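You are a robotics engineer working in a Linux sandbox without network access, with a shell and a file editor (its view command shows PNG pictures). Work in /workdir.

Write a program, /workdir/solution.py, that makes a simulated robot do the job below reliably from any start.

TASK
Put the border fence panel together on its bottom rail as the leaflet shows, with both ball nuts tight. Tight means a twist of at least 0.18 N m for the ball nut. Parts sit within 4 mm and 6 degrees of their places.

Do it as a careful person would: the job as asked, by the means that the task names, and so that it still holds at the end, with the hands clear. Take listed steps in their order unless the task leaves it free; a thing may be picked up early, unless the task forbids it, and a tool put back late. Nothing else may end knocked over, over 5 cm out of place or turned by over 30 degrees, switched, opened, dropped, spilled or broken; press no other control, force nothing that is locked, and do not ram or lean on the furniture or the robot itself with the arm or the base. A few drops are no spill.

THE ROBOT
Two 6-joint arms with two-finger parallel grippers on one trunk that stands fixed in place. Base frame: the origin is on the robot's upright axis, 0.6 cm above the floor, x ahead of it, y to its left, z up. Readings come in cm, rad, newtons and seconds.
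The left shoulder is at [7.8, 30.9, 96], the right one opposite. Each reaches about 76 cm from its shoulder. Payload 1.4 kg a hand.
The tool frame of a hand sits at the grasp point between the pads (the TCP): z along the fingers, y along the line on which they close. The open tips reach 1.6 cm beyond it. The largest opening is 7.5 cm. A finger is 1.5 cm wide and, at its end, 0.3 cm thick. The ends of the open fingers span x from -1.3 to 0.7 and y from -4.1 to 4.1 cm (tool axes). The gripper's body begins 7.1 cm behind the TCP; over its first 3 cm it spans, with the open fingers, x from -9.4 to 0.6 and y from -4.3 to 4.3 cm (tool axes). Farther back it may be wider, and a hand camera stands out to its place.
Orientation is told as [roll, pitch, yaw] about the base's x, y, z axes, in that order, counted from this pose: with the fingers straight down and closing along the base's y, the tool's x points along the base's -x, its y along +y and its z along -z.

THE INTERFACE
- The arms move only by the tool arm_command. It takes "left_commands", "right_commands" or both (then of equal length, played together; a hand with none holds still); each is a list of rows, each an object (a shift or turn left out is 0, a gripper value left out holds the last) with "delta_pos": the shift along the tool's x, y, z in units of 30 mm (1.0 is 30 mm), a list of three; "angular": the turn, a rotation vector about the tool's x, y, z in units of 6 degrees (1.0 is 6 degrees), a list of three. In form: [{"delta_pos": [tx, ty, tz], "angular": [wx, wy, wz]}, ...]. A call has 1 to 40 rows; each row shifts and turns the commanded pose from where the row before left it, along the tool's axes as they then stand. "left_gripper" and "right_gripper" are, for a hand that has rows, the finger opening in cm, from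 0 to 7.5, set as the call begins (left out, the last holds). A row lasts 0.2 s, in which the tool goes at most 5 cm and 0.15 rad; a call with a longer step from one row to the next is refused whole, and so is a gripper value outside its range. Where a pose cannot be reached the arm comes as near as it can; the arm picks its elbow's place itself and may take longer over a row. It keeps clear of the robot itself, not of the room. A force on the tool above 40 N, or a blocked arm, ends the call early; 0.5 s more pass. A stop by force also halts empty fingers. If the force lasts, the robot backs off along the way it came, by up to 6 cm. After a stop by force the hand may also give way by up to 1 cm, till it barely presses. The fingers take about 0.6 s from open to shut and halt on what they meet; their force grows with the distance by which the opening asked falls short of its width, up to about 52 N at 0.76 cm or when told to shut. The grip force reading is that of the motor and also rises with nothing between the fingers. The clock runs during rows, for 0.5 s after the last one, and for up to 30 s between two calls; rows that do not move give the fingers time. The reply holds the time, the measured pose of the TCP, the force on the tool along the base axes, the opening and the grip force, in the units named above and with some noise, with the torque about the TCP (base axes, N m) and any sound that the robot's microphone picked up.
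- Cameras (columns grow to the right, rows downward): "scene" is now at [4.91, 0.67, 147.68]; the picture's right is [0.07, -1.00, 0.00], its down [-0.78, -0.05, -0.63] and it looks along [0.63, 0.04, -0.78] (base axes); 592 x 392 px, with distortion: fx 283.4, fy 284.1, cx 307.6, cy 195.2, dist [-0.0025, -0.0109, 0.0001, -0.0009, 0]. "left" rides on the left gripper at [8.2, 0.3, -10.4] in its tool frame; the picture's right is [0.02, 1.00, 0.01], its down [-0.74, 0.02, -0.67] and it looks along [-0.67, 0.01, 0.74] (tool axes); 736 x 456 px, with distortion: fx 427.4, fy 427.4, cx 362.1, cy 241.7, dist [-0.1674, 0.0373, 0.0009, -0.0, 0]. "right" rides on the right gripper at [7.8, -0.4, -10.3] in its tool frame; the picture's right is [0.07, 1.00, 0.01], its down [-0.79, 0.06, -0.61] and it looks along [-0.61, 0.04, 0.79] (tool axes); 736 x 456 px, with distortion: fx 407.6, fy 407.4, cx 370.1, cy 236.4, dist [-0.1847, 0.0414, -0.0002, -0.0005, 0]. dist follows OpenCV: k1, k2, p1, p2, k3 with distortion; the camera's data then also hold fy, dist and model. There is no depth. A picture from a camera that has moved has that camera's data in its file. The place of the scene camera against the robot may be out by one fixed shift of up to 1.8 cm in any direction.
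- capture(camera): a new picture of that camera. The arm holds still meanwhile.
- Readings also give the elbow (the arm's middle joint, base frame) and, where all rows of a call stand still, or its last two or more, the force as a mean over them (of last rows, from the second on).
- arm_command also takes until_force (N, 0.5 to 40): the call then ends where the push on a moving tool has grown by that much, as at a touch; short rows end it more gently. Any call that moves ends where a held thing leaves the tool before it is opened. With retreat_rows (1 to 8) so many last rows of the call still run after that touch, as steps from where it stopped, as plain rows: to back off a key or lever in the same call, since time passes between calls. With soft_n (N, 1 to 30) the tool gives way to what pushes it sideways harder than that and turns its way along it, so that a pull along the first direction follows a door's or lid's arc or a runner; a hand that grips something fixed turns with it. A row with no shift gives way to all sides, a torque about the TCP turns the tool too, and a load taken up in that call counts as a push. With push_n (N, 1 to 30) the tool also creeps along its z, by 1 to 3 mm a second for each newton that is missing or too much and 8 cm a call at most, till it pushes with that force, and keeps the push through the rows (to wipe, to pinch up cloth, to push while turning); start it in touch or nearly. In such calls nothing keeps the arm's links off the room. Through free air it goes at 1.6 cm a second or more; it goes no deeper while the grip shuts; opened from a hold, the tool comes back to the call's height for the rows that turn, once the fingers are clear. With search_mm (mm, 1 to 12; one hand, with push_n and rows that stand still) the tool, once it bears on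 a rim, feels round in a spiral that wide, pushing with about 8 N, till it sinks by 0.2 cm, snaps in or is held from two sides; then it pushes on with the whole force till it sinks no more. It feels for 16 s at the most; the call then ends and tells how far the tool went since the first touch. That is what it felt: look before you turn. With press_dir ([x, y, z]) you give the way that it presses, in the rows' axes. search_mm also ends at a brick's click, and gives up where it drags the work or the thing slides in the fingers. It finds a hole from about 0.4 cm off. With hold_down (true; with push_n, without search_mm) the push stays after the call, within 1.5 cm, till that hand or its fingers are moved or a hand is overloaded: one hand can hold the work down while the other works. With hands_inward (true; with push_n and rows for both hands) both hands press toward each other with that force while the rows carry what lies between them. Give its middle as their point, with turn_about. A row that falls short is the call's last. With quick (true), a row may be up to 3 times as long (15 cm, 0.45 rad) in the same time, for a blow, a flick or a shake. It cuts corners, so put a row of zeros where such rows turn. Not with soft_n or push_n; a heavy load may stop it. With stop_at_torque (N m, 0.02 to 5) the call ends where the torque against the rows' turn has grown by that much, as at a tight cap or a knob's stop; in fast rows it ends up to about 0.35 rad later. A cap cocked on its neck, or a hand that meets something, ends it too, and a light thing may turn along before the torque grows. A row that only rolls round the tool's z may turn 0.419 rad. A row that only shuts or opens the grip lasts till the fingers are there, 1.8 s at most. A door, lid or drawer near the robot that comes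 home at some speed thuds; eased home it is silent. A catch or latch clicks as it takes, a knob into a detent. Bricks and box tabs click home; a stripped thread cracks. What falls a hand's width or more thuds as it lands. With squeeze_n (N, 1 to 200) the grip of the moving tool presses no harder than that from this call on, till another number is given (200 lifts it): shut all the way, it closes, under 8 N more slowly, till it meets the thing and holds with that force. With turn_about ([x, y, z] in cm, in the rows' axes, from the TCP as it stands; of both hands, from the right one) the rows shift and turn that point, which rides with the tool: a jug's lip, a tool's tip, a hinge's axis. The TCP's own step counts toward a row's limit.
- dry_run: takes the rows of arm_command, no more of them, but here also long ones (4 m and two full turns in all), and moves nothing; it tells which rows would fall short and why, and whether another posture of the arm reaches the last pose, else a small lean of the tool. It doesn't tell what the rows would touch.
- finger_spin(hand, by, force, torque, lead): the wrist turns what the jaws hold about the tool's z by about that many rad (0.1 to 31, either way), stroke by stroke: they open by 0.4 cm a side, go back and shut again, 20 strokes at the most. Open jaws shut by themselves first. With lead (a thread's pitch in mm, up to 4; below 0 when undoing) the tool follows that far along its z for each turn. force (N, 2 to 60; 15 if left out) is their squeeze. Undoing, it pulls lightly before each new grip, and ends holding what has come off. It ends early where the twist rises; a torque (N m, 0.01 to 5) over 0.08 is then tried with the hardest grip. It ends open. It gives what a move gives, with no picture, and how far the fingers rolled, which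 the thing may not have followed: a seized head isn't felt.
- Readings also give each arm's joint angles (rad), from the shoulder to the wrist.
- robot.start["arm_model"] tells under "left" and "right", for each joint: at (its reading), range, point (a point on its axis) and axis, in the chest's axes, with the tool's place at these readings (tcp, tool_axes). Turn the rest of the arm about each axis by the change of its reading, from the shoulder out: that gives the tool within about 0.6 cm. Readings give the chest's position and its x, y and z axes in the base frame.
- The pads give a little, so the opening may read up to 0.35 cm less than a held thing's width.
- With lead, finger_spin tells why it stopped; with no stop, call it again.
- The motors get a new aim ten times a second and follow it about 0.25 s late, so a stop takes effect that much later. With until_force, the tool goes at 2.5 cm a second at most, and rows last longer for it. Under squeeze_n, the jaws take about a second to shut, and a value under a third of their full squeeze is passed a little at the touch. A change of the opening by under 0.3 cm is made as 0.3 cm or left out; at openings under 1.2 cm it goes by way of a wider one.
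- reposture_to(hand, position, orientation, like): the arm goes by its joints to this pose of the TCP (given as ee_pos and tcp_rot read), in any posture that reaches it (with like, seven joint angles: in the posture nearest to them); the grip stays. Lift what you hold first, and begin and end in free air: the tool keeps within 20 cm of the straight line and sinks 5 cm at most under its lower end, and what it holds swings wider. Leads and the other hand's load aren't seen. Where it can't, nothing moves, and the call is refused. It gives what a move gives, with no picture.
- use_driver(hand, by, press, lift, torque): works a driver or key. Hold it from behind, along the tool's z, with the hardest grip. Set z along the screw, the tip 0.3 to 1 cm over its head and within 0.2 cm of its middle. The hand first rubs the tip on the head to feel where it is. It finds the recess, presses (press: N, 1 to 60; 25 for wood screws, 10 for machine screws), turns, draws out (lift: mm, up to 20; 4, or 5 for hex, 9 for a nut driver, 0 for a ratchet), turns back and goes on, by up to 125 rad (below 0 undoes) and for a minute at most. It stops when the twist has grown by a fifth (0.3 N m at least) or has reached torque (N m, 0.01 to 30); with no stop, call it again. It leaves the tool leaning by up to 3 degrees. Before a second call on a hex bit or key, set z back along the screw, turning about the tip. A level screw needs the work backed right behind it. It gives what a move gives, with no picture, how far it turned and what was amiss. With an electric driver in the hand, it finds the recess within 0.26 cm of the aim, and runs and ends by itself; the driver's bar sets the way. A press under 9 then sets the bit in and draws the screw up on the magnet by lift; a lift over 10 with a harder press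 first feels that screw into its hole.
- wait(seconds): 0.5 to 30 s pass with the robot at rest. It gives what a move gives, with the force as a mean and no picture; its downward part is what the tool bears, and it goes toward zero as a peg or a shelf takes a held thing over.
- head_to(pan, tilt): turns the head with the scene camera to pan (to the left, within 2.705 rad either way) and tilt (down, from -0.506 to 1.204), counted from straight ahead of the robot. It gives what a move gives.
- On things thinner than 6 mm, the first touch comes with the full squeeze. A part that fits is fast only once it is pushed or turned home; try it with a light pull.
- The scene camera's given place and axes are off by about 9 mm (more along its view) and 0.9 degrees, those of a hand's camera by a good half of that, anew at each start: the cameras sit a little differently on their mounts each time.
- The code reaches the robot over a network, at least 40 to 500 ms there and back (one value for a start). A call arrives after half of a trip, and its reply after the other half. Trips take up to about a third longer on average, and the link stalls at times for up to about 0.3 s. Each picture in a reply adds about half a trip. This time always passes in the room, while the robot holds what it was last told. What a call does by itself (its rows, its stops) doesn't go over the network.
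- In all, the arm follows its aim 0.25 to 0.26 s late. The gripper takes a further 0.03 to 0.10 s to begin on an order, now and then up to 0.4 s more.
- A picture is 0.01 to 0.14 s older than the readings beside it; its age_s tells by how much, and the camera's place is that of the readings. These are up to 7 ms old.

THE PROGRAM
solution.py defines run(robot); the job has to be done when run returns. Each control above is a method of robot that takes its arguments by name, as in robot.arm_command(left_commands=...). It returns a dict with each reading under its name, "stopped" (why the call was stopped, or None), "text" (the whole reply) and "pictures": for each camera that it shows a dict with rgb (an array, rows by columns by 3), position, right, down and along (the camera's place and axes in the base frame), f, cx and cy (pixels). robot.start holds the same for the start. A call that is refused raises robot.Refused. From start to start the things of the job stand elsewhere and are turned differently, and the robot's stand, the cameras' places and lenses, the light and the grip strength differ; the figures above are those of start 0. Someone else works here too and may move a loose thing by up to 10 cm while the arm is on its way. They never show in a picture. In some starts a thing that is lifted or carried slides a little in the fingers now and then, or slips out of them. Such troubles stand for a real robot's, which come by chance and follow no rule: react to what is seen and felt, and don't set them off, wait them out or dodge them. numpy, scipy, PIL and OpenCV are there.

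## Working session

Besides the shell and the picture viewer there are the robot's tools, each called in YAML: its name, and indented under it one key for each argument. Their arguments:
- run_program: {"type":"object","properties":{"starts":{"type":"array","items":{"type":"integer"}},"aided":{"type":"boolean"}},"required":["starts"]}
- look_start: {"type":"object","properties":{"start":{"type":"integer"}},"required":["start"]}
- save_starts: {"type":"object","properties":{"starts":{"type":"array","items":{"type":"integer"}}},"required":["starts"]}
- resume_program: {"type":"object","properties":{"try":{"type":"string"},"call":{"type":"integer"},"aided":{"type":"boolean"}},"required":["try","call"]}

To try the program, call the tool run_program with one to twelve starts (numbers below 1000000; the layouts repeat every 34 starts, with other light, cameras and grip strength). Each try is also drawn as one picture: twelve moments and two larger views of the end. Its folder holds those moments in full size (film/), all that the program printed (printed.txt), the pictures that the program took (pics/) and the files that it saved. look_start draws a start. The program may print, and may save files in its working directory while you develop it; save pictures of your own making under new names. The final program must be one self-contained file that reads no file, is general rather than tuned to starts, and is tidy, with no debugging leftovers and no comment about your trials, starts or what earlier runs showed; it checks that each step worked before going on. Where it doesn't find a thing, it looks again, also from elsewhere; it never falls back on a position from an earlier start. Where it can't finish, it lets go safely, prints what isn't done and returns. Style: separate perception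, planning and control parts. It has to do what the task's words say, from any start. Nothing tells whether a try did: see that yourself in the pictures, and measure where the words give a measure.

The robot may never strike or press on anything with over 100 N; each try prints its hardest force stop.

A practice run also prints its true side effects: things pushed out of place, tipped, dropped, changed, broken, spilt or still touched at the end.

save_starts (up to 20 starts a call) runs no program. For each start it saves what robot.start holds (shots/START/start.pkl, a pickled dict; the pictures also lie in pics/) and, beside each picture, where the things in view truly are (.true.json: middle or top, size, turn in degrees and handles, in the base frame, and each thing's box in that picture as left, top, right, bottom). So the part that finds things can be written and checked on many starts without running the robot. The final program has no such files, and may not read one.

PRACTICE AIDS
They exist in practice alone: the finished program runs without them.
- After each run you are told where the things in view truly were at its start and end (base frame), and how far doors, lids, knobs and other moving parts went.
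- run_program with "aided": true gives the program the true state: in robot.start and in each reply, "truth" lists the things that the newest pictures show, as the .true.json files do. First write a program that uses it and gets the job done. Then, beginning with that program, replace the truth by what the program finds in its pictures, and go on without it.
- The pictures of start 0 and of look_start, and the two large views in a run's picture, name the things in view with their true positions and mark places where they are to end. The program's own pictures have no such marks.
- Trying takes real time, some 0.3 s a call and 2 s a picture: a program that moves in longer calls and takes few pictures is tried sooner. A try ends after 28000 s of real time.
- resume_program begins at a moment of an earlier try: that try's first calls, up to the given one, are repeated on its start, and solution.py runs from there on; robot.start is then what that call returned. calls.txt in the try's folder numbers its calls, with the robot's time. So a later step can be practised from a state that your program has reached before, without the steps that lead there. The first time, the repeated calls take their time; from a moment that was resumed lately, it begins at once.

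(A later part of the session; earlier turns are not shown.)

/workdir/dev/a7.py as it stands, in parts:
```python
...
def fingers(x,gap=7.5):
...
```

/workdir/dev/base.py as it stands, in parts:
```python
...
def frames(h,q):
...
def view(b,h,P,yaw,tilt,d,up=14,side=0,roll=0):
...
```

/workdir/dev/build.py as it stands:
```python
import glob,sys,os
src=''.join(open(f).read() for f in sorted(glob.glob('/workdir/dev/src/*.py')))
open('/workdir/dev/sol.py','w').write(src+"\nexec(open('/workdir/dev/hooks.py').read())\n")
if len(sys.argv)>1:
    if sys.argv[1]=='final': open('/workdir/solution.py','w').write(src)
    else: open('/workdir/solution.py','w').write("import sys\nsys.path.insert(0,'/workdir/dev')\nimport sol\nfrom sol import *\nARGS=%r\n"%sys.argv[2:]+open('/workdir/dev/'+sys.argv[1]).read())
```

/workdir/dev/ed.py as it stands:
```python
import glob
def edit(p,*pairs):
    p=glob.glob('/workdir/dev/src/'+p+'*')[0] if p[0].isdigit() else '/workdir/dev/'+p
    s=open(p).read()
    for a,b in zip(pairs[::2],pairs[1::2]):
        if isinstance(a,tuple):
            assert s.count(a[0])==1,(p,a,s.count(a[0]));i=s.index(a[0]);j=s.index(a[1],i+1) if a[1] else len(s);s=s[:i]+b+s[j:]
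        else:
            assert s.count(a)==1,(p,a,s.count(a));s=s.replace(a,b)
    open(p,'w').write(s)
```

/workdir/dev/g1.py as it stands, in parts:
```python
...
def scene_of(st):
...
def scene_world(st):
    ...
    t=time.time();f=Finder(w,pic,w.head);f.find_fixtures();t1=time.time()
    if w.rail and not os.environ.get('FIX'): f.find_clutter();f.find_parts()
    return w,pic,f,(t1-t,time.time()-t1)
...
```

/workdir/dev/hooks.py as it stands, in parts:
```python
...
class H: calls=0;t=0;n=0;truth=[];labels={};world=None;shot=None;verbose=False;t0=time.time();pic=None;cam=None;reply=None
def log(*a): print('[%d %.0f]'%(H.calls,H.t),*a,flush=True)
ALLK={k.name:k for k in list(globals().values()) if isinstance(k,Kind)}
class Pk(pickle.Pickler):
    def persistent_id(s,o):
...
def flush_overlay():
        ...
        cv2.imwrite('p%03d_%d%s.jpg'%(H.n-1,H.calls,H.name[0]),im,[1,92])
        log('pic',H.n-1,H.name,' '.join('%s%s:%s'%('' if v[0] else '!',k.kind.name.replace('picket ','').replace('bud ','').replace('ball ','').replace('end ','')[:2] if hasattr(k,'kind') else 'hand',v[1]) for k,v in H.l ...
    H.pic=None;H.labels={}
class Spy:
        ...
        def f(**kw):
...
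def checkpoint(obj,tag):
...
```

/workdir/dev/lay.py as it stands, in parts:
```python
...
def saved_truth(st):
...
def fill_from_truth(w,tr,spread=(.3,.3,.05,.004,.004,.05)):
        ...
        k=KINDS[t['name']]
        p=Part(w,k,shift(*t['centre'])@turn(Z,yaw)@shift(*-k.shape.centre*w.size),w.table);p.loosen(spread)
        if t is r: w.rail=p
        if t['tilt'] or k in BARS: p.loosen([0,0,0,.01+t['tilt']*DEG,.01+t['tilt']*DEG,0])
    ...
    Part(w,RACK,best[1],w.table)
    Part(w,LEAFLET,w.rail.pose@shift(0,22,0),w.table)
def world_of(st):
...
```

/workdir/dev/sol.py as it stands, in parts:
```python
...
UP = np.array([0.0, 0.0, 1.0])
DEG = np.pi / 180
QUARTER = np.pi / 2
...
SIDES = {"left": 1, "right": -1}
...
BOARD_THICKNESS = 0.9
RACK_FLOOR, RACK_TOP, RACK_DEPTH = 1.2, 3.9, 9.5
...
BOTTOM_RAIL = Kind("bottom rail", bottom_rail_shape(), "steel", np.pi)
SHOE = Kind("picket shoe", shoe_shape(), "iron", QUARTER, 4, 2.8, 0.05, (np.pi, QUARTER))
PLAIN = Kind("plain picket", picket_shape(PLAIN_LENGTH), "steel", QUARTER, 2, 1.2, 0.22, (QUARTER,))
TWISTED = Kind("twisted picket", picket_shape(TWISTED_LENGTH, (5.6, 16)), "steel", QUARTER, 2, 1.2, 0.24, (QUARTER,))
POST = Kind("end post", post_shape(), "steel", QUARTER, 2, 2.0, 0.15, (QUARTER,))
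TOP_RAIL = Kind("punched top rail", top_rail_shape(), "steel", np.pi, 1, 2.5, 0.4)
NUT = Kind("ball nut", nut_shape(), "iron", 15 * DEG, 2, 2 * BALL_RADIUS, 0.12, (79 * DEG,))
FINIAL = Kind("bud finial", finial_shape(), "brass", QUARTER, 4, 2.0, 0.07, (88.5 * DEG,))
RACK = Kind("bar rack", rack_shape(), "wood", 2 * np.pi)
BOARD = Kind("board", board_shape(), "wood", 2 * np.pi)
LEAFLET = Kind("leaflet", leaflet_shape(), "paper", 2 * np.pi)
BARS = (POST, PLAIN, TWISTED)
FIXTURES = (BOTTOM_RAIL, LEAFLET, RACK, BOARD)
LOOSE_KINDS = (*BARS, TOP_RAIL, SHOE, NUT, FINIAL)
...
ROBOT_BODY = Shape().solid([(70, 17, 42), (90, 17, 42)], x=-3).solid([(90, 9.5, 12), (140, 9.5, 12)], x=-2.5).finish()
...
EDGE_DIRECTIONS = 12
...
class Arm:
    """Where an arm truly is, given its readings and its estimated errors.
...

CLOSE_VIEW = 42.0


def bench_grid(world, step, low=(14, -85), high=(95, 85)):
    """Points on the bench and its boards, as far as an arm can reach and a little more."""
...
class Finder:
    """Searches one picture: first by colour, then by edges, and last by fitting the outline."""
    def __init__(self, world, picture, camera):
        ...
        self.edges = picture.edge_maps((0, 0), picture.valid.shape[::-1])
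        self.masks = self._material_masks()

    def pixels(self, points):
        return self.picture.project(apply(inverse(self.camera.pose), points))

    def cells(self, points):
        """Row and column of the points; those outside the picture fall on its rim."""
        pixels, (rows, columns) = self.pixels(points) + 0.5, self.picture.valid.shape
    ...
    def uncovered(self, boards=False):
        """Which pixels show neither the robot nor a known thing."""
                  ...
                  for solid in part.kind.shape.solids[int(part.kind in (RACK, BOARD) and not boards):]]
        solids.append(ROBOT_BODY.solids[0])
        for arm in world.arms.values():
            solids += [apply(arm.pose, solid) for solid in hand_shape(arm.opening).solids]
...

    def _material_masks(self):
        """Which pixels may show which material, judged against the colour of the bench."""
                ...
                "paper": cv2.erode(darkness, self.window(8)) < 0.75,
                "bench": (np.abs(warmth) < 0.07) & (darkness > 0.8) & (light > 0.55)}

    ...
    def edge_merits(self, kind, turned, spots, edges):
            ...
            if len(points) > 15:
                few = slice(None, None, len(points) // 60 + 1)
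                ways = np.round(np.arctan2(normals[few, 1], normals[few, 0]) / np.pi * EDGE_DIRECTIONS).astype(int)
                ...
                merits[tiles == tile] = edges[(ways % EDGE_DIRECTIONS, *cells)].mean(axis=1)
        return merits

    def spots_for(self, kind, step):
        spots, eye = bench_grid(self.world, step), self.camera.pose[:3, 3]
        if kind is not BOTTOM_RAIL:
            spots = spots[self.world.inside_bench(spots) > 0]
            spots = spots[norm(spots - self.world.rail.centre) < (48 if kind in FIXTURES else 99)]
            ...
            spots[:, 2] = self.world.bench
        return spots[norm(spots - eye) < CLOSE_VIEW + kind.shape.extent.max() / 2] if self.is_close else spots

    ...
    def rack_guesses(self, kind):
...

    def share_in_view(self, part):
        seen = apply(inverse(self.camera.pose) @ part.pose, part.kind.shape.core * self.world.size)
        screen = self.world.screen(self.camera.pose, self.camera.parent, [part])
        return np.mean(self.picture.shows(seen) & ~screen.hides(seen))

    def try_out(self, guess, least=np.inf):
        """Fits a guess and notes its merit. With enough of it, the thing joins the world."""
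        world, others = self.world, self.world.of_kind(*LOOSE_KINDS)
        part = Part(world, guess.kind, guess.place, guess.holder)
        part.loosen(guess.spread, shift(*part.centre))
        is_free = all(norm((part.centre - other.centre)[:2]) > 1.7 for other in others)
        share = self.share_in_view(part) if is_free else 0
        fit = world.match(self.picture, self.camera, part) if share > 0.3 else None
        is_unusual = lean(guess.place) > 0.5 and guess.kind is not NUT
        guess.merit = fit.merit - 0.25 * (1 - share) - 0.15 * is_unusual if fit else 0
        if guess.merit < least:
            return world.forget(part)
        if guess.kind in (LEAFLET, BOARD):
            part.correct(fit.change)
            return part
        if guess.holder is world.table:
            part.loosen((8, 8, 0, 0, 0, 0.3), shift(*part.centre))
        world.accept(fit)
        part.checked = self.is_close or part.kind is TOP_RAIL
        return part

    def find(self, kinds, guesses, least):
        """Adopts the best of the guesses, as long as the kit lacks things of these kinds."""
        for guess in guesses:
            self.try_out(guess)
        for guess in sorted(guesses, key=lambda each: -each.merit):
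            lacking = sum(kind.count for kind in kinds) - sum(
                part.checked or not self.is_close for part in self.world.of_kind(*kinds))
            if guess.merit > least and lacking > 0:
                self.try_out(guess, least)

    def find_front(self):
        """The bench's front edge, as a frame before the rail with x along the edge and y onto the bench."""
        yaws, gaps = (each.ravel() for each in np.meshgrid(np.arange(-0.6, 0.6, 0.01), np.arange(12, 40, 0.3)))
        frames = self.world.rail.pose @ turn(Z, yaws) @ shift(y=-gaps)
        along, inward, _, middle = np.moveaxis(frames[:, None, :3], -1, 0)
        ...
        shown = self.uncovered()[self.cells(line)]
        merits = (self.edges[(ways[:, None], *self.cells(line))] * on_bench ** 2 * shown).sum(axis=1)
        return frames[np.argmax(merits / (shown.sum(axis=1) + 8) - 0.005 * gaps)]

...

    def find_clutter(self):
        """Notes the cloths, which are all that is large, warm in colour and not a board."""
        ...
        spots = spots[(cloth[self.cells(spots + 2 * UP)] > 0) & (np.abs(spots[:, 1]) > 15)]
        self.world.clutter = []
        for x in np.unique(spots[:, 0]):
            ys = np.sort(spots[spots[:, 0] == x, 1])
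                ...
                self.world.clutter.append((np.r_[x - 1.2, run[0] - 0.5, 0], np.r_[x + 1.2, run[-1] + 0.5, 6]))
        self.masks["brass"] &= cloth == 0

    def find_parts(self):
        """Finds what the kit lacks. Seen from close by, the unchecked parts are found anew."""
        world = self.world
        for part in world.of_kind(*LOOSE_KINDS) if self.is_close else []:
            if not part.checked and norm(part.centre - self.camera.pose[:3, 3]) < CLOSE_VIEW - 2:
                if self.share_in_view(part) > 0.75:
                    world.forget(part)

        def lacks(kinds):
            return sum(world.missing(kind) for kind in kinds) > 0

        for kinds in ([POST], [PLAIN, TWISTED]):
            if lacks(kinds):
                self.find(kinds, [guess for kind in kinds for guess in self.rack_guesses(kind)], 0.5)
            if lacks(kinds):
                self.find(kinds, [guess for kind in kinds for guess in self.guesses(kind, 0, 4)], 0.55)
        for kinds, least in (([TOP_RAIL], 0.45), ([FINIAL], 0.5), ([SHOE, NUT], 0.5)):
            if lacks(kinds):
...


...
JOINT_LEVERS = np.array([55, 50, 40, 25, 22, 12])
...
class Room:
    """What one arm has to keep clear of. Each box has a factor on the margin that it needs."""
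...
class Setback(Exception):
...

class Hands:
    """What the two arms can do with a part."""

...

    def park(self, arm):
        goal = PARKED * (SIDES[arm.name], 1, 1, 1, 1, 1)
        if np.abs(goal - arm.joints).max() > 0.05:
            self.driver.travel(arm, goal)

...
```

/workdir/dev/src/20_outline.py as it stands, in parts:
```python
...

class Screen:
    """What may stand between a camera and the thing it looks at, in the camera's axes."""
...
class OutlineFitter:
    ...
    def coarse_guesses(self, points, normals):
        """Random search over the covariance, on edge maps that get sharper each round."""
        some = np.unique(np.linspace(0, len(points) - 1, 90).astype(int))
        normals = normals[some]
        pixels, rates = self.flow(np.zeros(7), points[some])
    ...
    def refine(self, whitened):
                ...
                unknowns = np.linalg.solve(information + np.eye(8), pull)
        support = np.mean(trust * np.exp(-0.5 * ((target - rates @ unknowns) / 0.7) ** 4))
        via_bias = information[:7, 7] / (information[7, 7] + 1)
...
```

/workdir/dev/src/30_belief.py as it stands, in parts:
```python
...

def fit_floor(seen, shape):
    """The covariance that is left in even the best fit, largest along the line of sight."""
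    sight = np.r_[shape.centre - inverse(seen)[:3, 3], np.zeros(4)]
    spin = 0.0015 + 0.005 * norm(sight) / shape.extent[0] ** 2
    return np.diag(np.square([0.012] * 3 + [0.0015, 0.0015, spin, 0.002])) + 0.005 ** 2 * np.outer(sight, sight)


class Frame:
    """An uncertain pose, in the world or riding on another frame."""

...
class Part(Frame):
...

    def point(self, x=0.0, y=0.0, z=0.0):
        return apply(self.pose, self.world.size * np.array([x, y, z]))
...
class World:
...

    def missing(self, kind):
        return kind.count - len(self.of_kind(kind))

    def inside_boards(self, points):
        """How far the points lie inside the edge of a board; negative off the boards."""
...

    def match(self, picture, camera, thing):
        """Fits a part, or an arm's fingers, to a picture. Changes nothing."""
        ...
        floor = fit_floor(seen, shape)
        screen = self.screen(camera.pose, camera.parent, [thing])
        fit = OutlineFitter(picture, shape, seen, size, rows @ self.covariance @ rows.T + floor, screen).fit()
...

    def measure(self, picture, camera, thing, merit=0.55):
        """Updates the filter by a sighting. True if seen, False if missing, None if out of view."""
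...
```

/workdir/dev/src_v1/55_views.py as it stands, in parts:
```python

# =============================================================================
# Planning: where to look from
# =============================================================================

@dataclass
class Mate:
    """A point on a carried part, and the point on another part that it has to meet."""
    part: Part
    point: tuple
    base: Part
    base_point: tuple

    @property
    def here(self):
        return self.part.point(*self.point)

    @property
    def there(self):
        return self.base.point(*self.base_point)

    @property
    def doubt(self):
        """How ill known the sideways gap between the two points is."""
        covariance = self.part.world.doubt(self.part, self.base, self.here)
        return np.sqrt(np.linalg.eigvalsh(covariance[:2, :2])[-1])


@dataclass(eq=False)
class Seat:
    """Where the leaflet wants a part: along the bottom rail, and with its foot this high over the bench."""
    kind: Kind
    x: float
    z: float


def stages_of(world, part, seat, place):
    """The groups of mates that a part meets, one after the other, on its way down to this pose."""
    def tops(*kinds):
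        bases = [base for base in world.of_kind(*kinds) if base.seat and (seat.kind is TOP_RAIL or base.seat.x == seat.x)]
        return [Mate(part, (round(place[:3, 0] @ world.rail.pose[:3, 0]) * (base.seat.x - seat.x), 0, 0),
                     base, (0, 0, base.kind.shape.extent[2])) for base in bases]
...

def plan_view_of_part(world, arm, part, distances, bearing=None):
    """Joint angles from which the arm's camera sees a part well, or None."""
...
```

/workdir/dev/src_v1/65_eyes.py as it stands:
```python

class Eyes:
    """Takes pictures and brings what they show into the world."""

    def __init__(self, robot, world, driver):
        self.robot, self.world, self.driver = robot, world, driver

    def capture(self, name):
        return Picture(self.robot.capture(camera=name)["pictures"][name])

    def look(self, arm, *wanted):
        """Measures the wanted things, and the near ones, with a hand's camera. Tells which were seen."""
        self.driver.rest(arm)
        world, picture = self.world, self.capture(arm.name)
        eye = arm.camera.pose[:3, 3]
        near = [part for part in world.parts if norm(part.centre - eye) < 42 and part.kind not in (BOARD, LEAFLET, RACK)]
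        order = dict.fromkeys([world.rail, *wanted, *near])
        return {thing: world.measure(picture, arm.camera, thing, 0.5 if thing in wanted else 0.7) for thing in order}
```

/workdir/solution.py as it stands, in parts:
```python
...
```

View /workdir/tmp/a.png

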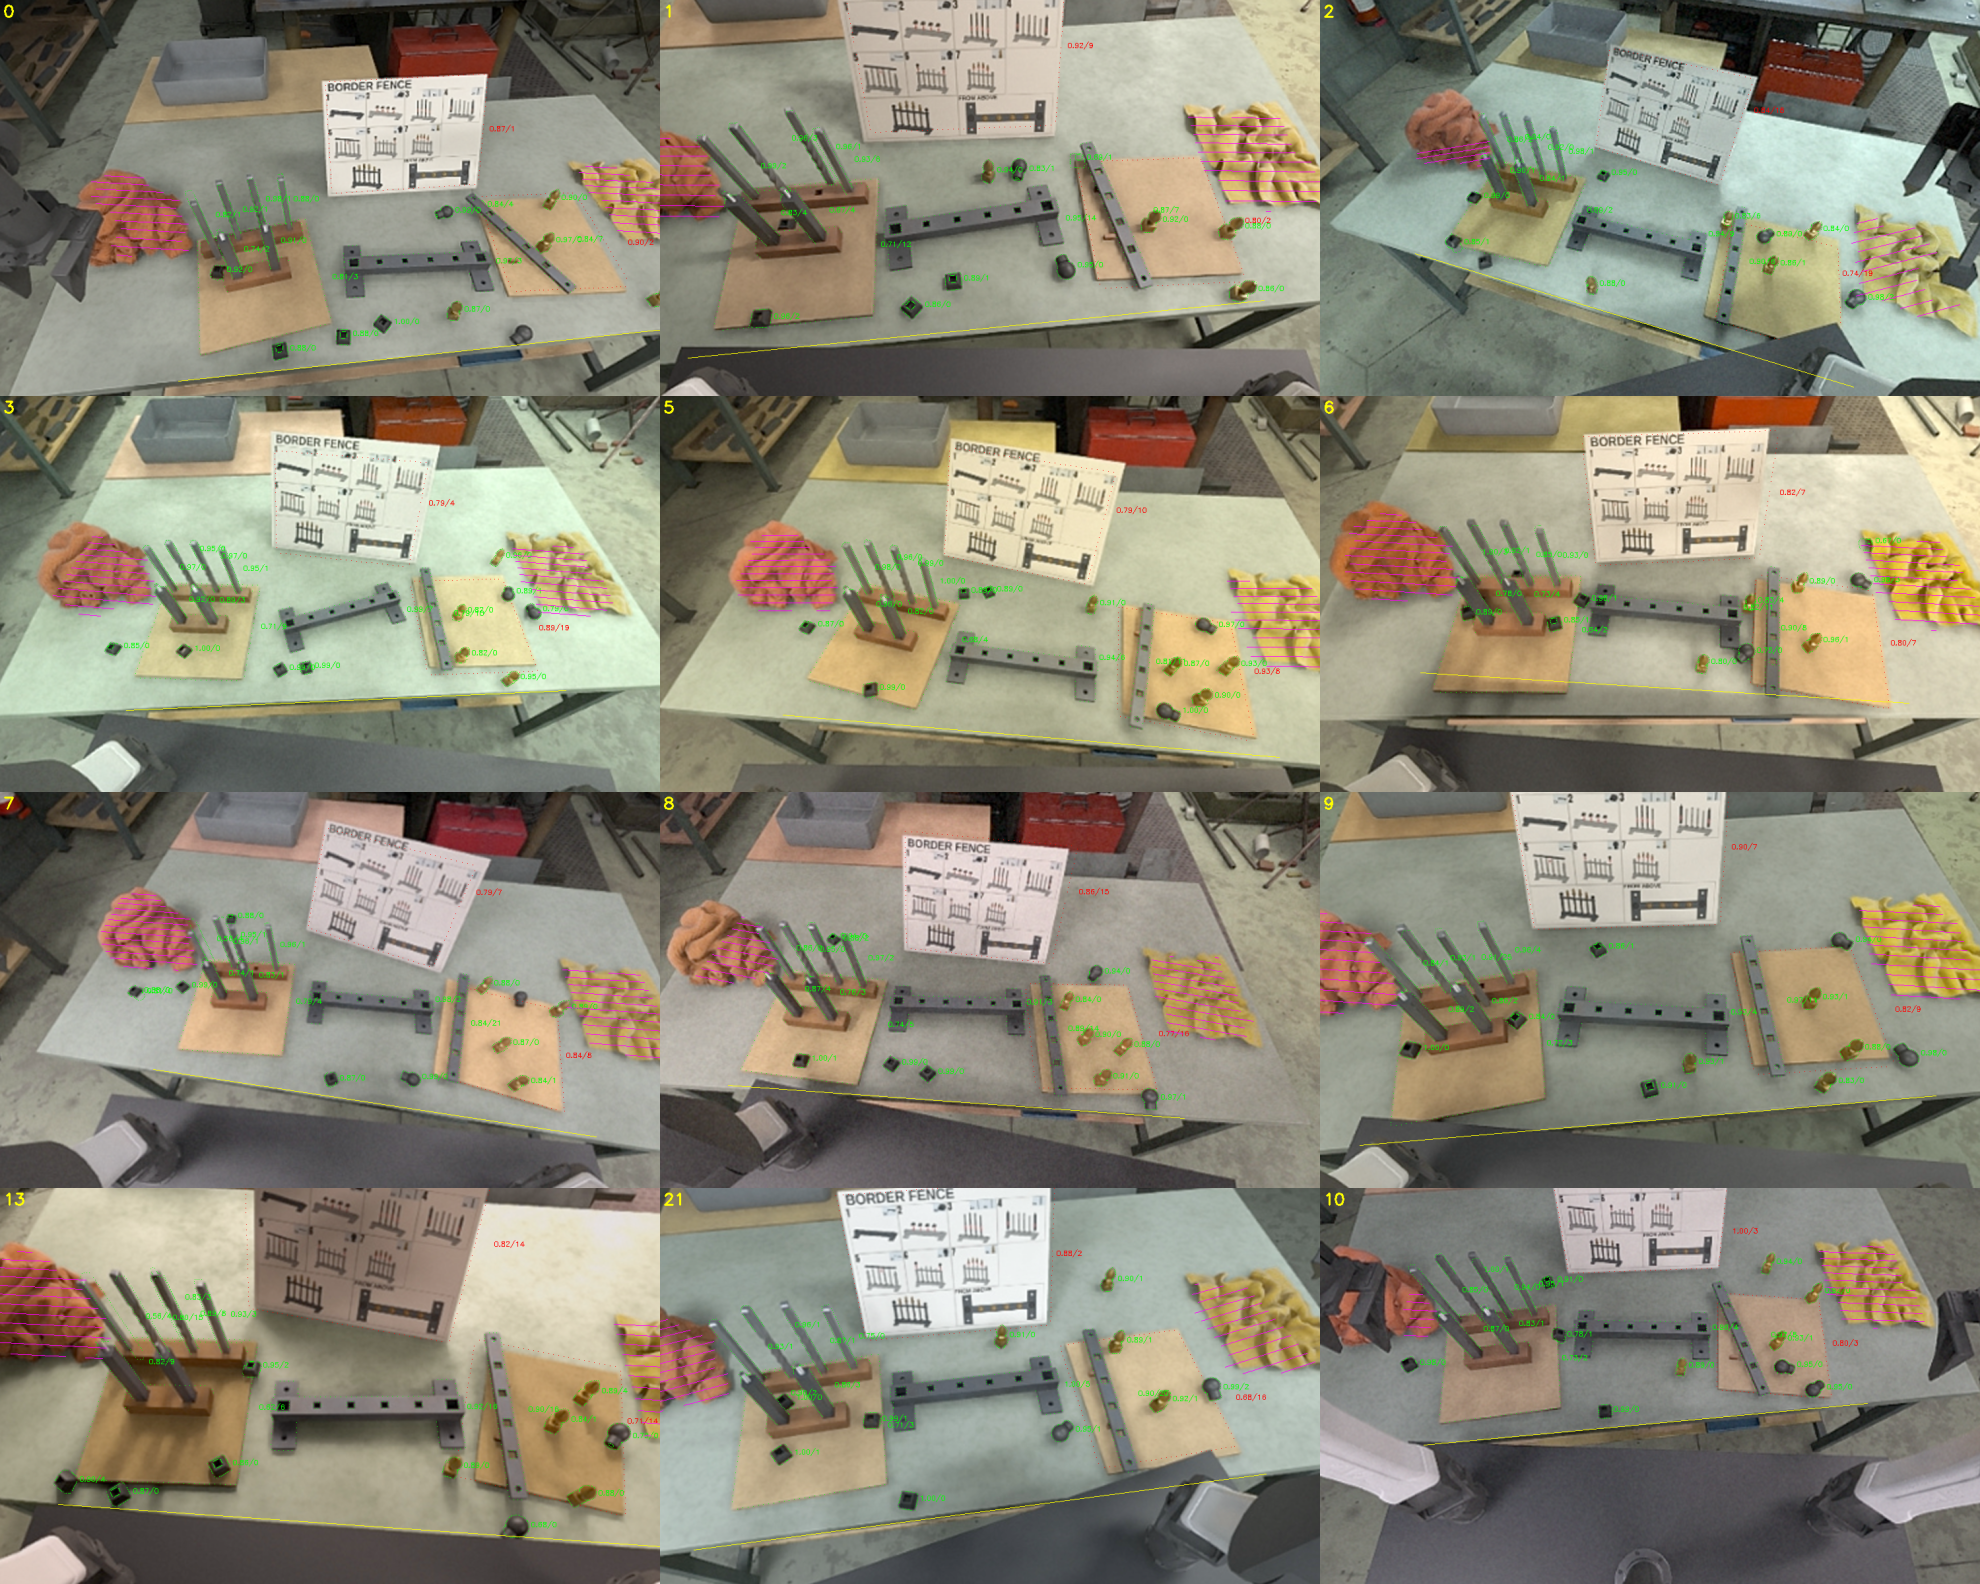

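```bash
cd /workdir/dev; python3 - <<'E'
from ed import edit
edit('20','''class Screen:''','''def emphasis(normals):
    """Weights for outline points by which the few at the ends of a slender thing count for more."""
    leverage = (normals @ np.linalg.inv(normals.T @ normals + np.eye(2)) * normals).sum(axis=1)
    weights = 1 / len(normals) + 0.3 * leverage
    return weights / weights.sum()


class Screen:''',
'''        some = np.unique(np.linspace(0, len(points) - 1, 90).astype(int))
''','''        some = np.searchsorted(np.cumsum(emphasis(normals)), np.linspace(0.005, 0.995, min(90, len(points))))
''',
'support = np.mean(trust * np.exp(-0.5 * ((target - rates @ unknowns) / 0.7) ** 4))','support = emphasis(normals) @ (trust * np.exp(-0.5 * ((target - rates @ unknowns) / 0.7) ** 4))')
edit('30',('def fit_floor','class Frame'),'''def fit_floor(seen, shape):
    """The covariance that is left in even the best fit, largest along the line of sight."""
    sight = np.r_[shape.centre - inverse(seen)[:3, 3], np.zeros(4)]
    spin = 0.0015 + 0.005 * norm(sight) / shape.extent[0] ** 2
    floor = np.diag(np.square([0.012] * 3 + [0.0015, 0.0015, spin, 0.002])) + 0.005 ** 2 * np.outer(sight, sight)
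    return floor * (30 if shape in (RACK.shape, BOARD.shape) else 1)


''',
'''    def point(self, x=0.0''','''    @property
    def is_held(self):
        return isinstance(self.parent, Arm)

    @property
    def is_loose(self):
        return self.kind in LOOSE_KINDS and not (self.seat or self.is_held)

    def upset(self, far):
        """Admits that it may have slid in the fingers, or been pushed along the bench, by about so far."""
        if self.is_held:
            self.loosen(far * np.array([0.6, 0.03, 0.6, 0.03, 0.2, 0.03]), self.parent.pose)
        else:
            turning = min(2 * far / self.kind.shape.extent[0], 0.3 if self.kind in FIXTURES else 0.5)
            self.loosen([far, far, 0.01, 0.001, 0.001, turning], shift(*self.centre))

    def point(self, x=0.0''',
('    def missing(self','    def inside_boards'),'''    def missing(self, *kinds):
        """How many things of these kinds have yet to be seen from close by."""
        return sum(kind.count for kind in kinds) - sum(part.checked for part in self.of_kind(*kinds))

    @property
    def suspects(self):
        return [part for part in self.of_kind(*LOOSE_KINDS) if not part.checked]

''',
'''    def match(self, picture''','''    def in_view(self, lens, eye, owner, points, ignore=()):
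        seen = apply(inverse(eye), points)
        return lens.shows(seen) & ~self.screen(eye, owner, ignore).hides(seen)

    def share_in_view(self, lens, eye, owner, part, ignore=()):
        """How much of a part a camera sees. A bar cannot be told without its top."""
        shape = part.kind.shape
        points = apply(part.pose, np.r_[shape.core, [UP * (shape.extent[2] + 0.5)]] * self.size)
        shown = self.in_view(lens, eye, owner, points, [part, *ignore])
        return shown[:-1].mean() * (shown[-1] or part.kind not in BARS)

    def match(self, picture''',
'screen = self.screen(camera.pose, camera.parent, [thing])','screen = self.screen(camera.pose, camera.parent, [thing] + self.suspects * (camera is not self.head))',
('    def measure(self, picture',None),'''    def measure(self, picture, camera, thing, merit=0.55, upset=0.0):
        """Updates the filter by a sighting of enough merit, trying also if the thing was upset by so far.

        Gives the sighting's merit, or None if the thing is out of view.
        """
        fit = self.match(picture, camera, thing)
        if fit and upset and fit.merit < 0.85:
            before = self.covariance.copy()
            thing.upset(upset)
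            moved = self.match(picture, camera, thing)
            if moved and moved.count > 0.5 * fit.count and moved.merit > max(0.62, fit.merit + 0.12):
                fit = moved
            else:
                self.covariance = before
        if fit and fit.merit >= merit:
            self.accept(fit)
        return fit and fit.merit

    def tie(self, part, camera):
        """Notes no more of a sighting than that the part lies on that line of sight."""
        sight = inverse(part.pose)[:3, :3] @ (part.pose[:3, 3] - camera.pose[:3, 3])
        across = np.linalg.svd(sight[None])[2][1:]
        self.constrain(across @ self.relative_rows(part, camera)[:3], [0, 0], [0.4, 0.4])
''')
edit('40','''        self.masks = self._material_masks()
''','''        self.masks = self._material_masks()

    @property
    def unknown(self):
        """From close by, what is only suspected is found anew."""
        return self.world.suspects if self.is_close else []
''',
'for part in world.parts\n                  for solid','for part in world.parts if part not in self.unknown\n                  for solid',
'(np.abs(warmth) < 0.07) & (darkness > 0.8) & (light > 0.55)','(np.abs(warmth) < 0.08) & (darkness > 0.6) & (light > 0.35)',
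('                few = slice(None','        return merits'),'''                few = np.searchsorted(np.cumsum(emphasis(normals)), np.linspace(0.01, 0.99, 50))
                ways = np.round(np.arctan2(normals[few, 1], normals[few, 0]) / np.pi * EDGE_DIRECTIONS).astype(int)
                cells = self.cells(some[:, None] + apply(turned, points[few] * size))
                merits[tiles == tile] = edges[(ways % EDGE_DIRECTIONS, *cells)].mean(axis=1)
''',
('        if kind is not BOTTOM_RAIL:\n','        return spots[norm'),'''        if kind in LOOSE_KINDS:
            spots = spots[self.world.inside_bench(spots) > -0.5]
        else:
            spots[:, 2] = self.world.bench
            if kind is not BOTTOM_RAIL:
                spots = spots[norm(spots - self.world.rail.centre) < 48]
''',
('    def share_in_view','    def find_front'),'''    def share_in_view(self, part):
        return self.world.share_in_view(self.picture, self.camera.pose, self.camera.parent, part, self.unknown)

    def share_on_material(self, part, mask=True):
        points = apply(part.pose, part.kind.shape.core * self.world.size)
        return (self.masks[part.kind.material] & mask)[self.cells(points)].mean()

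    def is_gone(self, part, mask=True):
        """Whether the picture clearly shows that nothing of the kind is where the part should be."""
        is_near = not self.is_close or norm(part.centre - self.camera.pose[:3, 3]) < CLOSE_VIEW
        return is_near and self.share_in_view(part) > 0.8 and self.share_on_material(part, mask) < 0.15

    def try_out(self, guess, least=np.inf):
        """Fits a guess and notes its merit. With enough of it, the thing joins the world."""
        world, kind = self.world, guess.kind
        others = [other for other in world.of_kind(*LOOSE_KINDS) if other not in self.unknown and not other.is_held]
        part = Part(world, kind, guess.place, guess.holder)
        part.loosen(guess.spread, shift(*part.centre))
        is_free = kind in FIXTURES or all(
            norm((part.centre - other.centre)[:2]) > 0.42 * (kind.width + other.kind.width) for other in others)
        share = self.share_in_view(part) if is_free else 0
        fit = world.match(self.picture, self.camera, part) if share > (0.5 if self.is_close else 0.3) else None
        is_unusual = lean(guess.place) > 0.5 and kind is not NUT
        guess.merit = fit.merit - 0.25 * (1 - share) - 0.12 * is_unusual if fit else 0
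        if guess.merit < least:
            return world.forget(part)
        if guess.holder is world.table:
            part.loosen((8, 8, 0, 0, 0, 0.3 * (kind in FIXTURES)), shift(*part.centre))
        part.checked = self.is_close or kind in (*FIXTURES, TOP_RAIL)
        if part.checked and kind is not LEAFLET:
            return world.accept(fit)
        part.correct(fit.change)
        return world.tie(part, self.camera)

    def lacks(self, kinds):
        """From afar, look-alikes are only told apart by their number, and one too many is kept in mind."""
        if self.is_close or not self.world.missing(*kinds):
            return self.world.missing(*kinds) > 0
        return len(self.world.of_kind(*kinds)) < sum(kind.count for kind in kinds) + (SHOE in kinds)

    def find(self, kinds, guesses, least):
        """Adopts the best of the guesses, as long as the kit lacks things of these kinds."""
        guesses = list(guesses) if self.lacks(kinds) else []
        for guess in guesses:
            self.try_out(guess)
        for guess in sorted(guesses, key=lambda each: -each.merit):
            if guess.merit > least and self.lacks([guess.kind] if self.is_close else kinds):
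                self.try_out(guess, least)

''',
('        merits = (self.edges[(ways[:, None]','    def find_clutter'),'''        contrast = norm(self.picture.rgb[self.cells(line + inward)] - self.picture.rgb[self.cells(line - inward)])
        merits = self.edges[(ways[:, None], *self.cells(line))] * on_bench ** 2 * contrast / (contrast + 15)
        return frames[np.argmax((merits * shown).sum(axis=1) / (shown.sum(axis=1) + 8) - 0.004 * gaps)]

    def find_fixtures(self):
        world = self.world
        for kind in FIXTURES:
            if world.missing(kind) and (world.rail or kind is BOTTOM_RAIL):
                self.find([kind], self.guesses(kind, 0, 4), 0.2 if kind is LEAFLET else 0.3)
            world.rail = next(iter(world.of_kind(BOTTOM_RAIL)), None)
        if world.rail and world.front is None:
            world.front = self.find_front()
            self.find_clutter()

''',
'        self.world.clutter = []\n','',
'''        self.masks["brass"] &= cloth == 0
''','',
'''        solids.append(ROBOT_BODY.solids[0])
''','''        solids += [apply(world.table.pose, list(itertools.product(*zip(low + (0, 2, 1), high - (0, 2, 3)))))
                   for low, high in world.clutter] + ROBOT_BODY.solids[:1]
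''',
('    def find_parts',None),'''    def find_parts(self):
        """Finds what the kit lacks, and drops the suspects that this explains or refutes."""
        world, least = self.world, 0.62 if self.is_close else 0.5
        for part in world.suspects if not self.is_close else []:
            world.forget(part)
        for kinds in LOOK_ALIKES:
            if kinds[0] in BARS:
                self.find(kinds, (guess for kind in kinds for guess in self.rack_guesses(kind)), least + 0.1)
        for kinds in LOOK_ALIKES:
            self.find(kinds, (guess for kind in kinds for guess in self.all_guesses(kind)), least)
        unexplained = self.uncovered()
        for part in world.suspects:
            kinds = next(kinds for kinds in LOOK_ALIKES if part.kind in kinds)
            is_found = any(other.checked and norm(other.centre - part.centre) < 2.5 for other in world.of_kind(*kinds))
            if is_found or not world.missing(*kinds) or (self.is_close and self.is_gone(part, unexplained)):
                world.forget(part)
''',
'''    def share_in_view(self, part):
        return self.world''','''    def all_guesses(self, kind):
        leans = (0, *kind.leans) if self.is_close or kind is not SHOE else (0,)
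        guesses = [guess for leaning in leans for guess in self.guesses(kind, leaning, 2 + 2 * kind.count)]
        return guesses + (self.rack_guesses(kind) if kind in BARS else [])

    def share_in_view(self, part):
        return self.world''',
'CLOSE_VIEW = 42.0\n','CLOSE_VIEW = 42.0\nLOOK_ALIKES = ((POST,), (PLAIN, TWISTED), (TOP_RAIL,), (FINIAL,), (SHOE, NUT))\n')
open('src/55_views.py','a').write('''

class Search:
    """Chooses views that show the suspects, and the spots of the bench that no hand has looked at."""

    def __init__(self, world, scene, clue=None):
        self.world, self.spots = world, bench_grid(world, 2.5) + UP
        self.spots = self.spots[world.inside_bench(self.spots) > 1]
        self.spots = self.spots[Room(world, None, world.suspects, False).gaps(self.spots + 0.5 * UP, 1.2, 1) > 0]
        self.weights = np.where(world.in_view(scene, world.head.pose, None, self.spots), 0.05, 1.0)
        middle, reach = (world.rail.centre, 40) if clue is None else (clue, 18)
        self.weights *= np.exp(-0.5 * (norm((self.spots - middle)[:, :2]) / reach) ** 2)
        self.weights *= apply(inverse(world.rail.pose), self.spots)[:, 1] < 28
        self.urgency = {}

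    def _shown(self, arm, eye):
        in_view = self.world.in_view(arm.lens, eye, arm, self.spots)
        return in_view & (norm(self.spots - eye[:3, 3]) < CLOSE_VIEW - 3)

    def _merit(self, arm, joints):
        world, eye = self.world, arm.links(joints)[6] @ arm.camera.local
        merit = self.weights @ self._shown(arm, eye)
        for part in world.suspects:
            nearness = np.clip((CLOSE_VIEW + 4 * (part.kind in BARS) - norm(part.centre - eye[:3, 3])) / 12, 0, 1)
            if nearness:
                merit += self.urgency[part] * nearness * world.share_in_view(arm.lens, eye, arm, part) ** 3
        return merit / (1 + 0.002 * norm((joints - arm.joints) * JOINT_LEVERS))

    def next_views(self):
        """An arm and its view points, the best first, for the place that is most in need of a look."""
        self.urgency = {part: self.urgency.get(part, 30.0) for part in self.world.suspects}
        nearby = cdist(self.spots, self.spots) < 8
        best = (nearby @ self.weights).argmax()
        suspect = max(self.urgency, key=self.urgency.get, default=None)
        target = suspect.centre if suspect and self.urgency[suspect] > nearby[best] @ self.weights else self.spots[best]
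        arm = min(self.world.arms.values(), key=lambda each: norm(each.foot.pose[:3, 3] - target))
        views = view_points(self.world, arm, target, (20, 38), 30, lambda way: way[:, 2] > 0.45)
        views = sorted(views, key=lambda joints: -self._merit(arm, joints))
        self.weights[norm(self.spots - target) < 8] *= 0.5
        for part in self.urgency:
            self.urgency[part] *= 0.5 if norm(part.centre - target) < 1 else 1
        return arm, views

    def note_view(self, arm):
        self.weights[self._shown(arm, arm.camera.pose)] *= 0.15
''')
open('src/65_eyes.py','w').write('''

class Eyes:
    """Takes pictures and brings what they show into the world."""

    def __init__(self, robot, world, driver):
        self.robot, self.world, self.driver = robot, world, driver

    def capture(self, name):
        return Picture(self.robot.capture(camera=name)["pictures"][name])

    def look(self, arm, *wanted):
        """Measures the wanted things, and the near ones, with a hand's camera.

        Tells for each whether it was seen, or None if it was out of view.
        """
        self.driver.rest(arm)
        world, picture, seen = self.world, self.capture(arm.name), {}
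        near = [part for part in world.parts if norm(part.centre - arm.camera.pose[:3, 3]) < CLOSE_VIEW
                and part.checked and part.kind is not LEAFLET]
        for thing in dict.fromkeys([world.rail, *wanted, *near]):
            least, upset = (0.5, isinstance(thing, Part)) if thing in wanted else (0.68, 0)
            merit = world.measure(picture, arm.camera, thing, least, upset)
            seen[thing] = None if merit is None else merit >= least
        doubtful = [part for part in near if part.is_loose and seen[part] is not None and not seen[part]]
        if doubtful or world.missing(*LOOSE_KINDS):
            self.search(Finder(world, picture, arm.camera), doubtful)
        return seen

    def search(self, finder, doubtful):
        for part in doubtful:
            if finder.is_gone(part):
                self.world.forget(part)
        if self.world.missing(*LOOSE_KINDS):
            finder.find_parts()

    def overview(self):
        """Looks over the whole bench with the head's camera, for what has been moved or is not yet found."""
        world, picture = self.world, self.capture("scene")
        if world.head is None:
            world.head = Frame(world, picture.told_pose, [1.1, 1.1, 1.3, 0.01, 0.01, 0.01])
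        for fixture in world.of_kind(BOTTOM_RAIL, RACK, BOARD):
            fit = world.match(picture, world.head, fixture)
            if fit and fit.merit < 0.55:
                world.measure(picture, world.head, fixture, upset=4.0)
        finder = Finder(world, picture, world.head)
        finder.find_fixtures()
        if world.rail:
            fits = {part: world.match(picture, world.head, part) for part in world.parts if part.is_loose}
            self.search(finder, [part for part, fit in fits.items() if not fit or fit.merit < 0.5])
        return picture
''')
open('src/80_job.py','w').write('''

# =============================================================================
# Control: the job
# =============================================================================

class Job:
    def __init__(self, robot):
        self.robot, self.world = robot, World()
        for name in SIDES:
            self.world.arms[name] = Arm(self.world, name, robot.start, robot.start["pictures"][name])
        self.driver = Driver(robot, self.world)
        self.eyes = Eyes(robot, self.world, self.driver)
        self.hands = Hands(self.world, self.driver, self.eyes)

    def get_bearings(self):
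        """Draws the arms in and aside, and finds the fixtures, turning the head if it must."""
        for arm in self.world.arms.values():
            drawn_in = np.r_[arm.joints[0], PARKED[1:]]
            self.driver.follow(arm, np.r_[np.linspace(arm.joints, drawn_in, 8), np.linspace(drawn_in, parked(arm), 14)])
        self.driver.call("wait", seconds=0.5)
        pan, tilt = self.robot.start["head pan, tilt"]
        for aside in (0.3, -0.3, 0):
            scene = self.eyes.overview()
            if not self.world.missing(*FIXTURES):
                return scene
            self.driver.call("head_to", pan=pan + aside, tilt=tilt)
            self.world.head = None
        raise Setback("the bottom rail, the boards and the leaflet are not all to be seen")

    def calibrate(self, arm):
        """Learns the errors of an arm and its camera from views of the rail and of its own fingers."""
        world = self.world
        self.eyes.look(arm, arm)
        for distances in ((28, 38), (20, 30), (18, 28)):
            last = unit(arm.camera.pose[:3, 3] - world.rail.centre)
            views = views_of_part(world, arm, world.rail, distances, lambda way: (way @ last < 0.88) & (way[:, 2] > 0.55))
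            if self.hands.go_to_any(arm, views):
                self.eyes.look(arm, world.rail, arm)

    def search(self, scene, kinds, clue=None, most_views=14):
        """Looks round with the hands till all things of these kinds are found."""
        search = Search(self.world, scene, clue)
        for _ in range(most_views):
            if self.world.missing(*kinds):
                arm, views = search.next_views()
                if self.hands.go_to_any(arm, views):
                    self.eyes.look(arm)
                    search.note_view(arm)
                else:
                    self.hands.park(self.world.other(arm))

    def prepare(self):
        scene = self.get_bearings()
        for arm in self.world.arms.values():
            self.hands.park(self.world.other(arm))
            self.calibrate(arm)
        self.search(scene, LOOSE_KINDS)
''')
edit('55',('def plan_view_of_part','class Search'),'''def views_of_part(world, arm, part, distances, bearing=None):
    """Joint angles from which the arm's camera sees a part, the best first."""

    def drawback(joints):
        seen = np.trace(sight(world, arm, joints, part, part.centre)[:3, :3])
        return -np.sqrt(seen) / (1 + 0.004 * norm((joints - arm.joints) * JOINT_LEVERS))

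    return sorted(view_points(world, arm, part.centre, distances, 20, bearing), key=drawback)


''')
edit('70','''class Hands:''','''def parked(arm):
    return PARKED * (SIDES[arm.name], 1, 1, 1, 1, 1)


class Hands:''','''        goal = PARKED * (SIDES[arm.name], 1, 1, 1, 1, 1)
        if np.abs(goal - arm.joints).max() > 0.05:
            self.driver.travel(arm, goal)''','''        if np.abs(parked(arm) - arm.joints).max() > 0.05:
            self.driver.travel(arm, parked(arm))''')
edit('g1.py',"f.find_clutter();f.find_parts()","f.find_parts()")
edit('lay.py',"p.loosen(spread)\n","p.loosen(spread);p.checked=True\n","    Part(w,LEAFLET,w.rail.pose@shift(0,22,0),w.table)","    Part(w,LEAFLET,w.rail.pose@shift(0,22,0),w.table);w.front=w.rail.pose@shift(y=-21)")
open('hooks.py','a').write('''
def audit(w,tr):
    r=[t for t in tr if t['name']=='bottom rail'][0];yaw=wrap(r['yaw']*DEG+QUARTER,np.pi)-QUARTER
    T=shift(*r['centre'][:2],r['foot_top_z'][0])@turn(Z,yaw)@inverse(w.rail.pose);out=[];used=set();worst=0
    for t in tr:
        p=min(w.of_kind(BOTTOM_RAIL,*LOOSE_KINDS),key=lambda p:norm(apply(T,p.centre)-t['centre']));dd=norm(apply(T,p.centre)-t['centre'])
        if dd>2: out.append('MISS %s %s'%(t['name'],np.round(t['centre'][:2])));continue
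        used.add(p);worst=max(worst,dd);dy=wrap(heading(T@p.pose)-t['yaw']*DEG,p.kind.period)/DEG
        if p.kind.name!=t['name']: out.append('%s as %s'%(t['name'],p.kind.name))
        elif abs(lean(p.pose)/DEG-t['tilt'])>6 or abs(dy)>8 or not p.checked: out.append('%s%s lean %.0f/%s dyaw %.0f'%(t['name'],'' if p.checked else '?',lean(p.pose)/DEG,t['tilt'],dy))
    out+=['+%s%s%s %.0f'%(p.kind.name.split()[-1],'' if p.checked else '?',p.centre[:2].round(),lean(p.pose)/DEG) for p in w.parts if p not in used and p.kind not in FIXTURES]
    return 'k %.3f/%.3f worst %.1f; '%(w.size,r['size'][0]/32,worst)+'; '.join(out)
def start_no(): return int(os.getcwd().split('start')[-1].split('_')[0])
''')
edit('hooks.py',"def log(*a): print('[%d %.0f]'%(H.calls,H.t),*a,flush=True)","""def log(*a):
    if '/runs/' not in os.getcwd(): return print(*a)
    with open('log.txt','a') as f: print('[%d %.0f]'%(H.calls,H.t),*a,file=f)""",
"for k,v in H.labels.items()))","for k,v in H.labels.items() if k in H.world.members))")
E
cat > e6.py <<'E'
def run(robot):
    j=Job(Spy(robot));H.world=j.world;j.prepare();checkpoint(j,'prepared');log('AUDIT',audit(j.world,saved_truth(start_no())))
E
python3 build.py e6.py;  python3 g1.py 0 6 7 13
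```

```text
0 2+2s k 1.016/0.988 MISS picket [50. 31.]; twisted picket as plain picket; twisted picket as plain picket; +picket[52. 33.] 0.71/1; +nut[ 67. -22.] 0.87/0; +nut[ 36. -33.] 0.79/1; +shoe[ 85. -60.] 0.69/0
6 3+8s k 1.026/1.025 picket shoe as ball nut; MISS picket [50. 36.]; MISS finial [ 56. -31.]; MISS shoe [44. 43.]; twisted picket as plain picket; MISS shoe [54. 34.]; MISS picket [51. 24.]; MISS post [41. 36.]; MISS post [41. 28.]; +post[56. 38.] 0.86/1; +post[55. 24.] 0.83/4; +picket[55. 30.] 0.91/2; +picket[53. 42.] 0.87/3; +finial[48. 34.] 0.65/7; +nut[ 60. -47.] 0.98/1; +nut[ 39. -19.] 0.78/0; +shoe[ 73. -52.] 0.68/0; +shoe[58. 34.] 0.75/0; +nut[44. 28.] 0.62/0
7 2+4s k 1.000/0.959 MISS picket [50. 36.]; twisted picket as plain picket; picket shoe as ball nut; MISS finial [ 49. -51.]; +picket[59. 29.] 0.70/1; +finial[ 50. -56.] 0.93/0; +nut[ 28. -17.] 1.00/0; +nut[ 52. -47.] 0.83/0; +nut[56. 44.] 0.70/11
13 3+3s k 1.045/1.050 +nut[ 21. -26.] 0.81/1; +nut[ 38. -45.] 0.78/1
```

```bash
cd /workdir/dev; export OMP_NUM_THREADS=1; cat > t8.py <<'E'
from g1 import *
_t=Finder.try_out
def t(s,g,least=np.inf):
    r=_t(s,g,least)
    if least==np.inf: O.append('%s%s %.2f'%(g.kind.name.split()[-1][:3],g.place[:2,3].round().astype(int),g.merit))
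    return r
Finder.try_out=t
for st in (0,1,2,3,5,6,7,8,9,13,21,10):
    O=[];w,pic=scene_of(st);Finder(w,pic,w.head).find_fixtures();print(st,*[o for o in O if o[:3] in('rac','boa')])
E
python3 t8.py
```

```text
0 rac[46 21] 0.83 rac[ 60 -45] 0.73 rac[40 20] 0.71 rac[43 20] 0.79 boa[ 61 -45] 0.90 boa[ 62 -51] 0.83 boa[ 61 -42] 0.89 boa[ 61 -47] 0.89
1 rac[38 36] 0.74 rac[ 47 -33] 0.60 rac[35 36] 0.70 rac[ 47 -35] 0.56 boa[ 46 -32] 0.87 boa[ 40 -32] 0.62 boa[ 48 -40] 0.47 boa[ 46 -35] 0.45
2 rac[66 12] 0.73 rac[ 31 -43] 0.62 rac[ 28 -48] 0.55 rac[61 15] 0.54 boa[ 30 -46] 0.77 boa[ 29 -49] 0.72 boa[ 32 -44] 0.77 boa[ 33 -41] 0.59
3 rac[ 52 -30] 0.70 rac[42 37] 0.71 rac[ 53 -36] 0.65 rac[38 37] 0.66 boa[ 52 -31] 0.89 boa[ 53 -36] 0.75 boa[ 45 -32] 0.73 boa[ 51 -28] 0.87
5 rac[ 43 -40] 0.68 rac[48 27] 0.67 rac[43 28] 0.64 rac[ 36 -39] 0.50 boa[48 27] 0.70 boa[41 28] 0.49 boa[44 28] 0.68 boa[47 26] 0.78
6 rac[43 32] 0.65 rac[ 44 -35] 0.67 rac[37 31] 0.57 rac[43 29] 0.60 boa[42 32] 0.68 boa[36 31] 0.75 boa[34 31] 0.78 boa[42 29] 0.69
7 rac[45 26] 0.79 rac[ 41 -41] 0.64 rac[ 42 -39] 0.58 rac[40 26] 0.72 boa[ 41 -41] 0.84 boa[ 41 -39] 0.85 boa[ 40 -45] 0.82 boa[ 39 -41] 0.86
8 rac[36 44] 0.64 rac[ 47 -20] 0.60 rac[30 43] 0.60 rac[33 44] 0.63 boa[ 47 -21] 0.78 boa[ 49 -28] 0.71 boa[ 43 -22] 0.72 boa[ 41 -22] 0.62
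9 rac[35 36] 0.70 rac[ 47 -27] 0.57 rac[31 36] 0.65 rac[ 49 -27] 0.59 boa[ 48 -27] 0.84 boa[ 48 -33] 0.77 boa[ 42 -29] 0.66 boa[ 45 -28] 0.82
13 rac[40 33] 0.62 rac[ 40 -33] 0.49 rac[40 35] 0.62 rac[35 33] 0.55 boa[ 40 -37] 0.69 boa[ 41 -34] 0.68 boa[ 39 -39] 0.66 boa[ 39 -41] 0.59
21 rac[48 16] 0.71 rac[ 34 -48] 0.50 rac[42 18] 0.51 rac[ 31 -47] 0.52 boa[ 33 -47] 0.69 boa[ 33 -50] 0.46 boa[ 31 -46] 0.69 boa[ 32 -54] 0.49
10 rac[41 37] 0.73 rac[35 36] 0.58 rac[ 48 -28] 0.71 rac[38 36] 0.70 boa[ 48 -28] 0.86 boa[ 46 -28] 0.85 boa[ 44 -28] 0.81 boa[ 52 -28] 0.84
```

```bash
cd /workdir/dev; export OMP_NUM_THREADS=1; python3 - <<'E'
from ed import edit
edit('40','''        if guess.merit < least:
''','''        if fit and kind is RACK:
            guess.merit += np.clip(5 * self.block_redness(part.pose @ from_twist(fit.change)), 0, 0.3) - 0.3
        if guess.merit < least:
''','''    def try_out(self''','''    def block_redness(self, rack):
        """How much redder the blocks of a rack in this pose look than its board."""
        rows = [(0, RACK_TOP), (RACK_DEPTH, RACK_TOP), (-6, BOARD_THICKNESS), (-9, BOARD_THICKNESS)]
        points = np.array([(x, y, z) for y, z in rows for x in np.linspace(-6.5, 6.5, 20)])
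        red, green, _ = self.picture.rgb[self.cells(apply(rack, points * self.world.size))].T
        blocks, board = np.percentile(((red - green) / (red + green + 1)).reshape(2, -1), 70, axis=1)
        return blocks - board

    def try_out(self''')
E
python3 build.py e6.py; python3 t8.py | cut -c1-75
```

```text
0 rac[46 21] 0.83 rac[ 60 -45] 0.45 rac[40 20] 0.71 rac[43 20] 0.79 boa[ 61
1 rac[38 36] 0.74 rac[ 47 -33] 0.30 rac[35 36] 0.68 rac[ 47 -35] 0.26 boa[ 
2 rac[66 12] 0.73 rac[ 31 -43] 0.32 rac[ 28 -48] 0.25 rac[61 15] 0.33 boa[ 
3 rac[ 52 -30] 0.40 rac[42 37] 0.70 rac[ 53 -36] 0.36 rac[38 37] 0.66 boa[ 
5 rac[ 43 -40] 0.38 rac[48 27] 0.67 rac[43 28] 0.64 rac[ 36 -39] 0.21 boa[ 
6 rac[43 32] 0.65 rac[ 44 -35] 0.37 rac[37 31] 0.28 rac[43 29] 0.60 boa[ 45
7 rac[45 26] 0.79 rac[ 41 -41] 0.34 rac[ 42 -39] 0.28 rac[40 26] 0.72 boa[ 
8 rac[36 44] 0.64 rac[ 47 -20] 0.30 rac[30 43] 0.31 rac[33 44] 0.63 boa[ 47
9 rac[35 36] 0.70 rac[ 47 -27] 0.28 rac[31 36] 0.65 rac[ 49 -27] 0.29 boa[ 
13 rac[40 33] 0.56 rac[ 40 -33] 0.19 rac[40 35] 0.55 rac[35 33] 0.49 boa[ 4
21 rac[48 16] 0.71 rac[ 34 -48] 0.21 rac[42 18] 0.24 rac[ 31 -47] 0.22 boa[
10 rac[41 37] 0.73 rac[35 36] 0.33 rac[ 48 -28] 0.41 rac[38 36] 0.70 boa[ 4
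```

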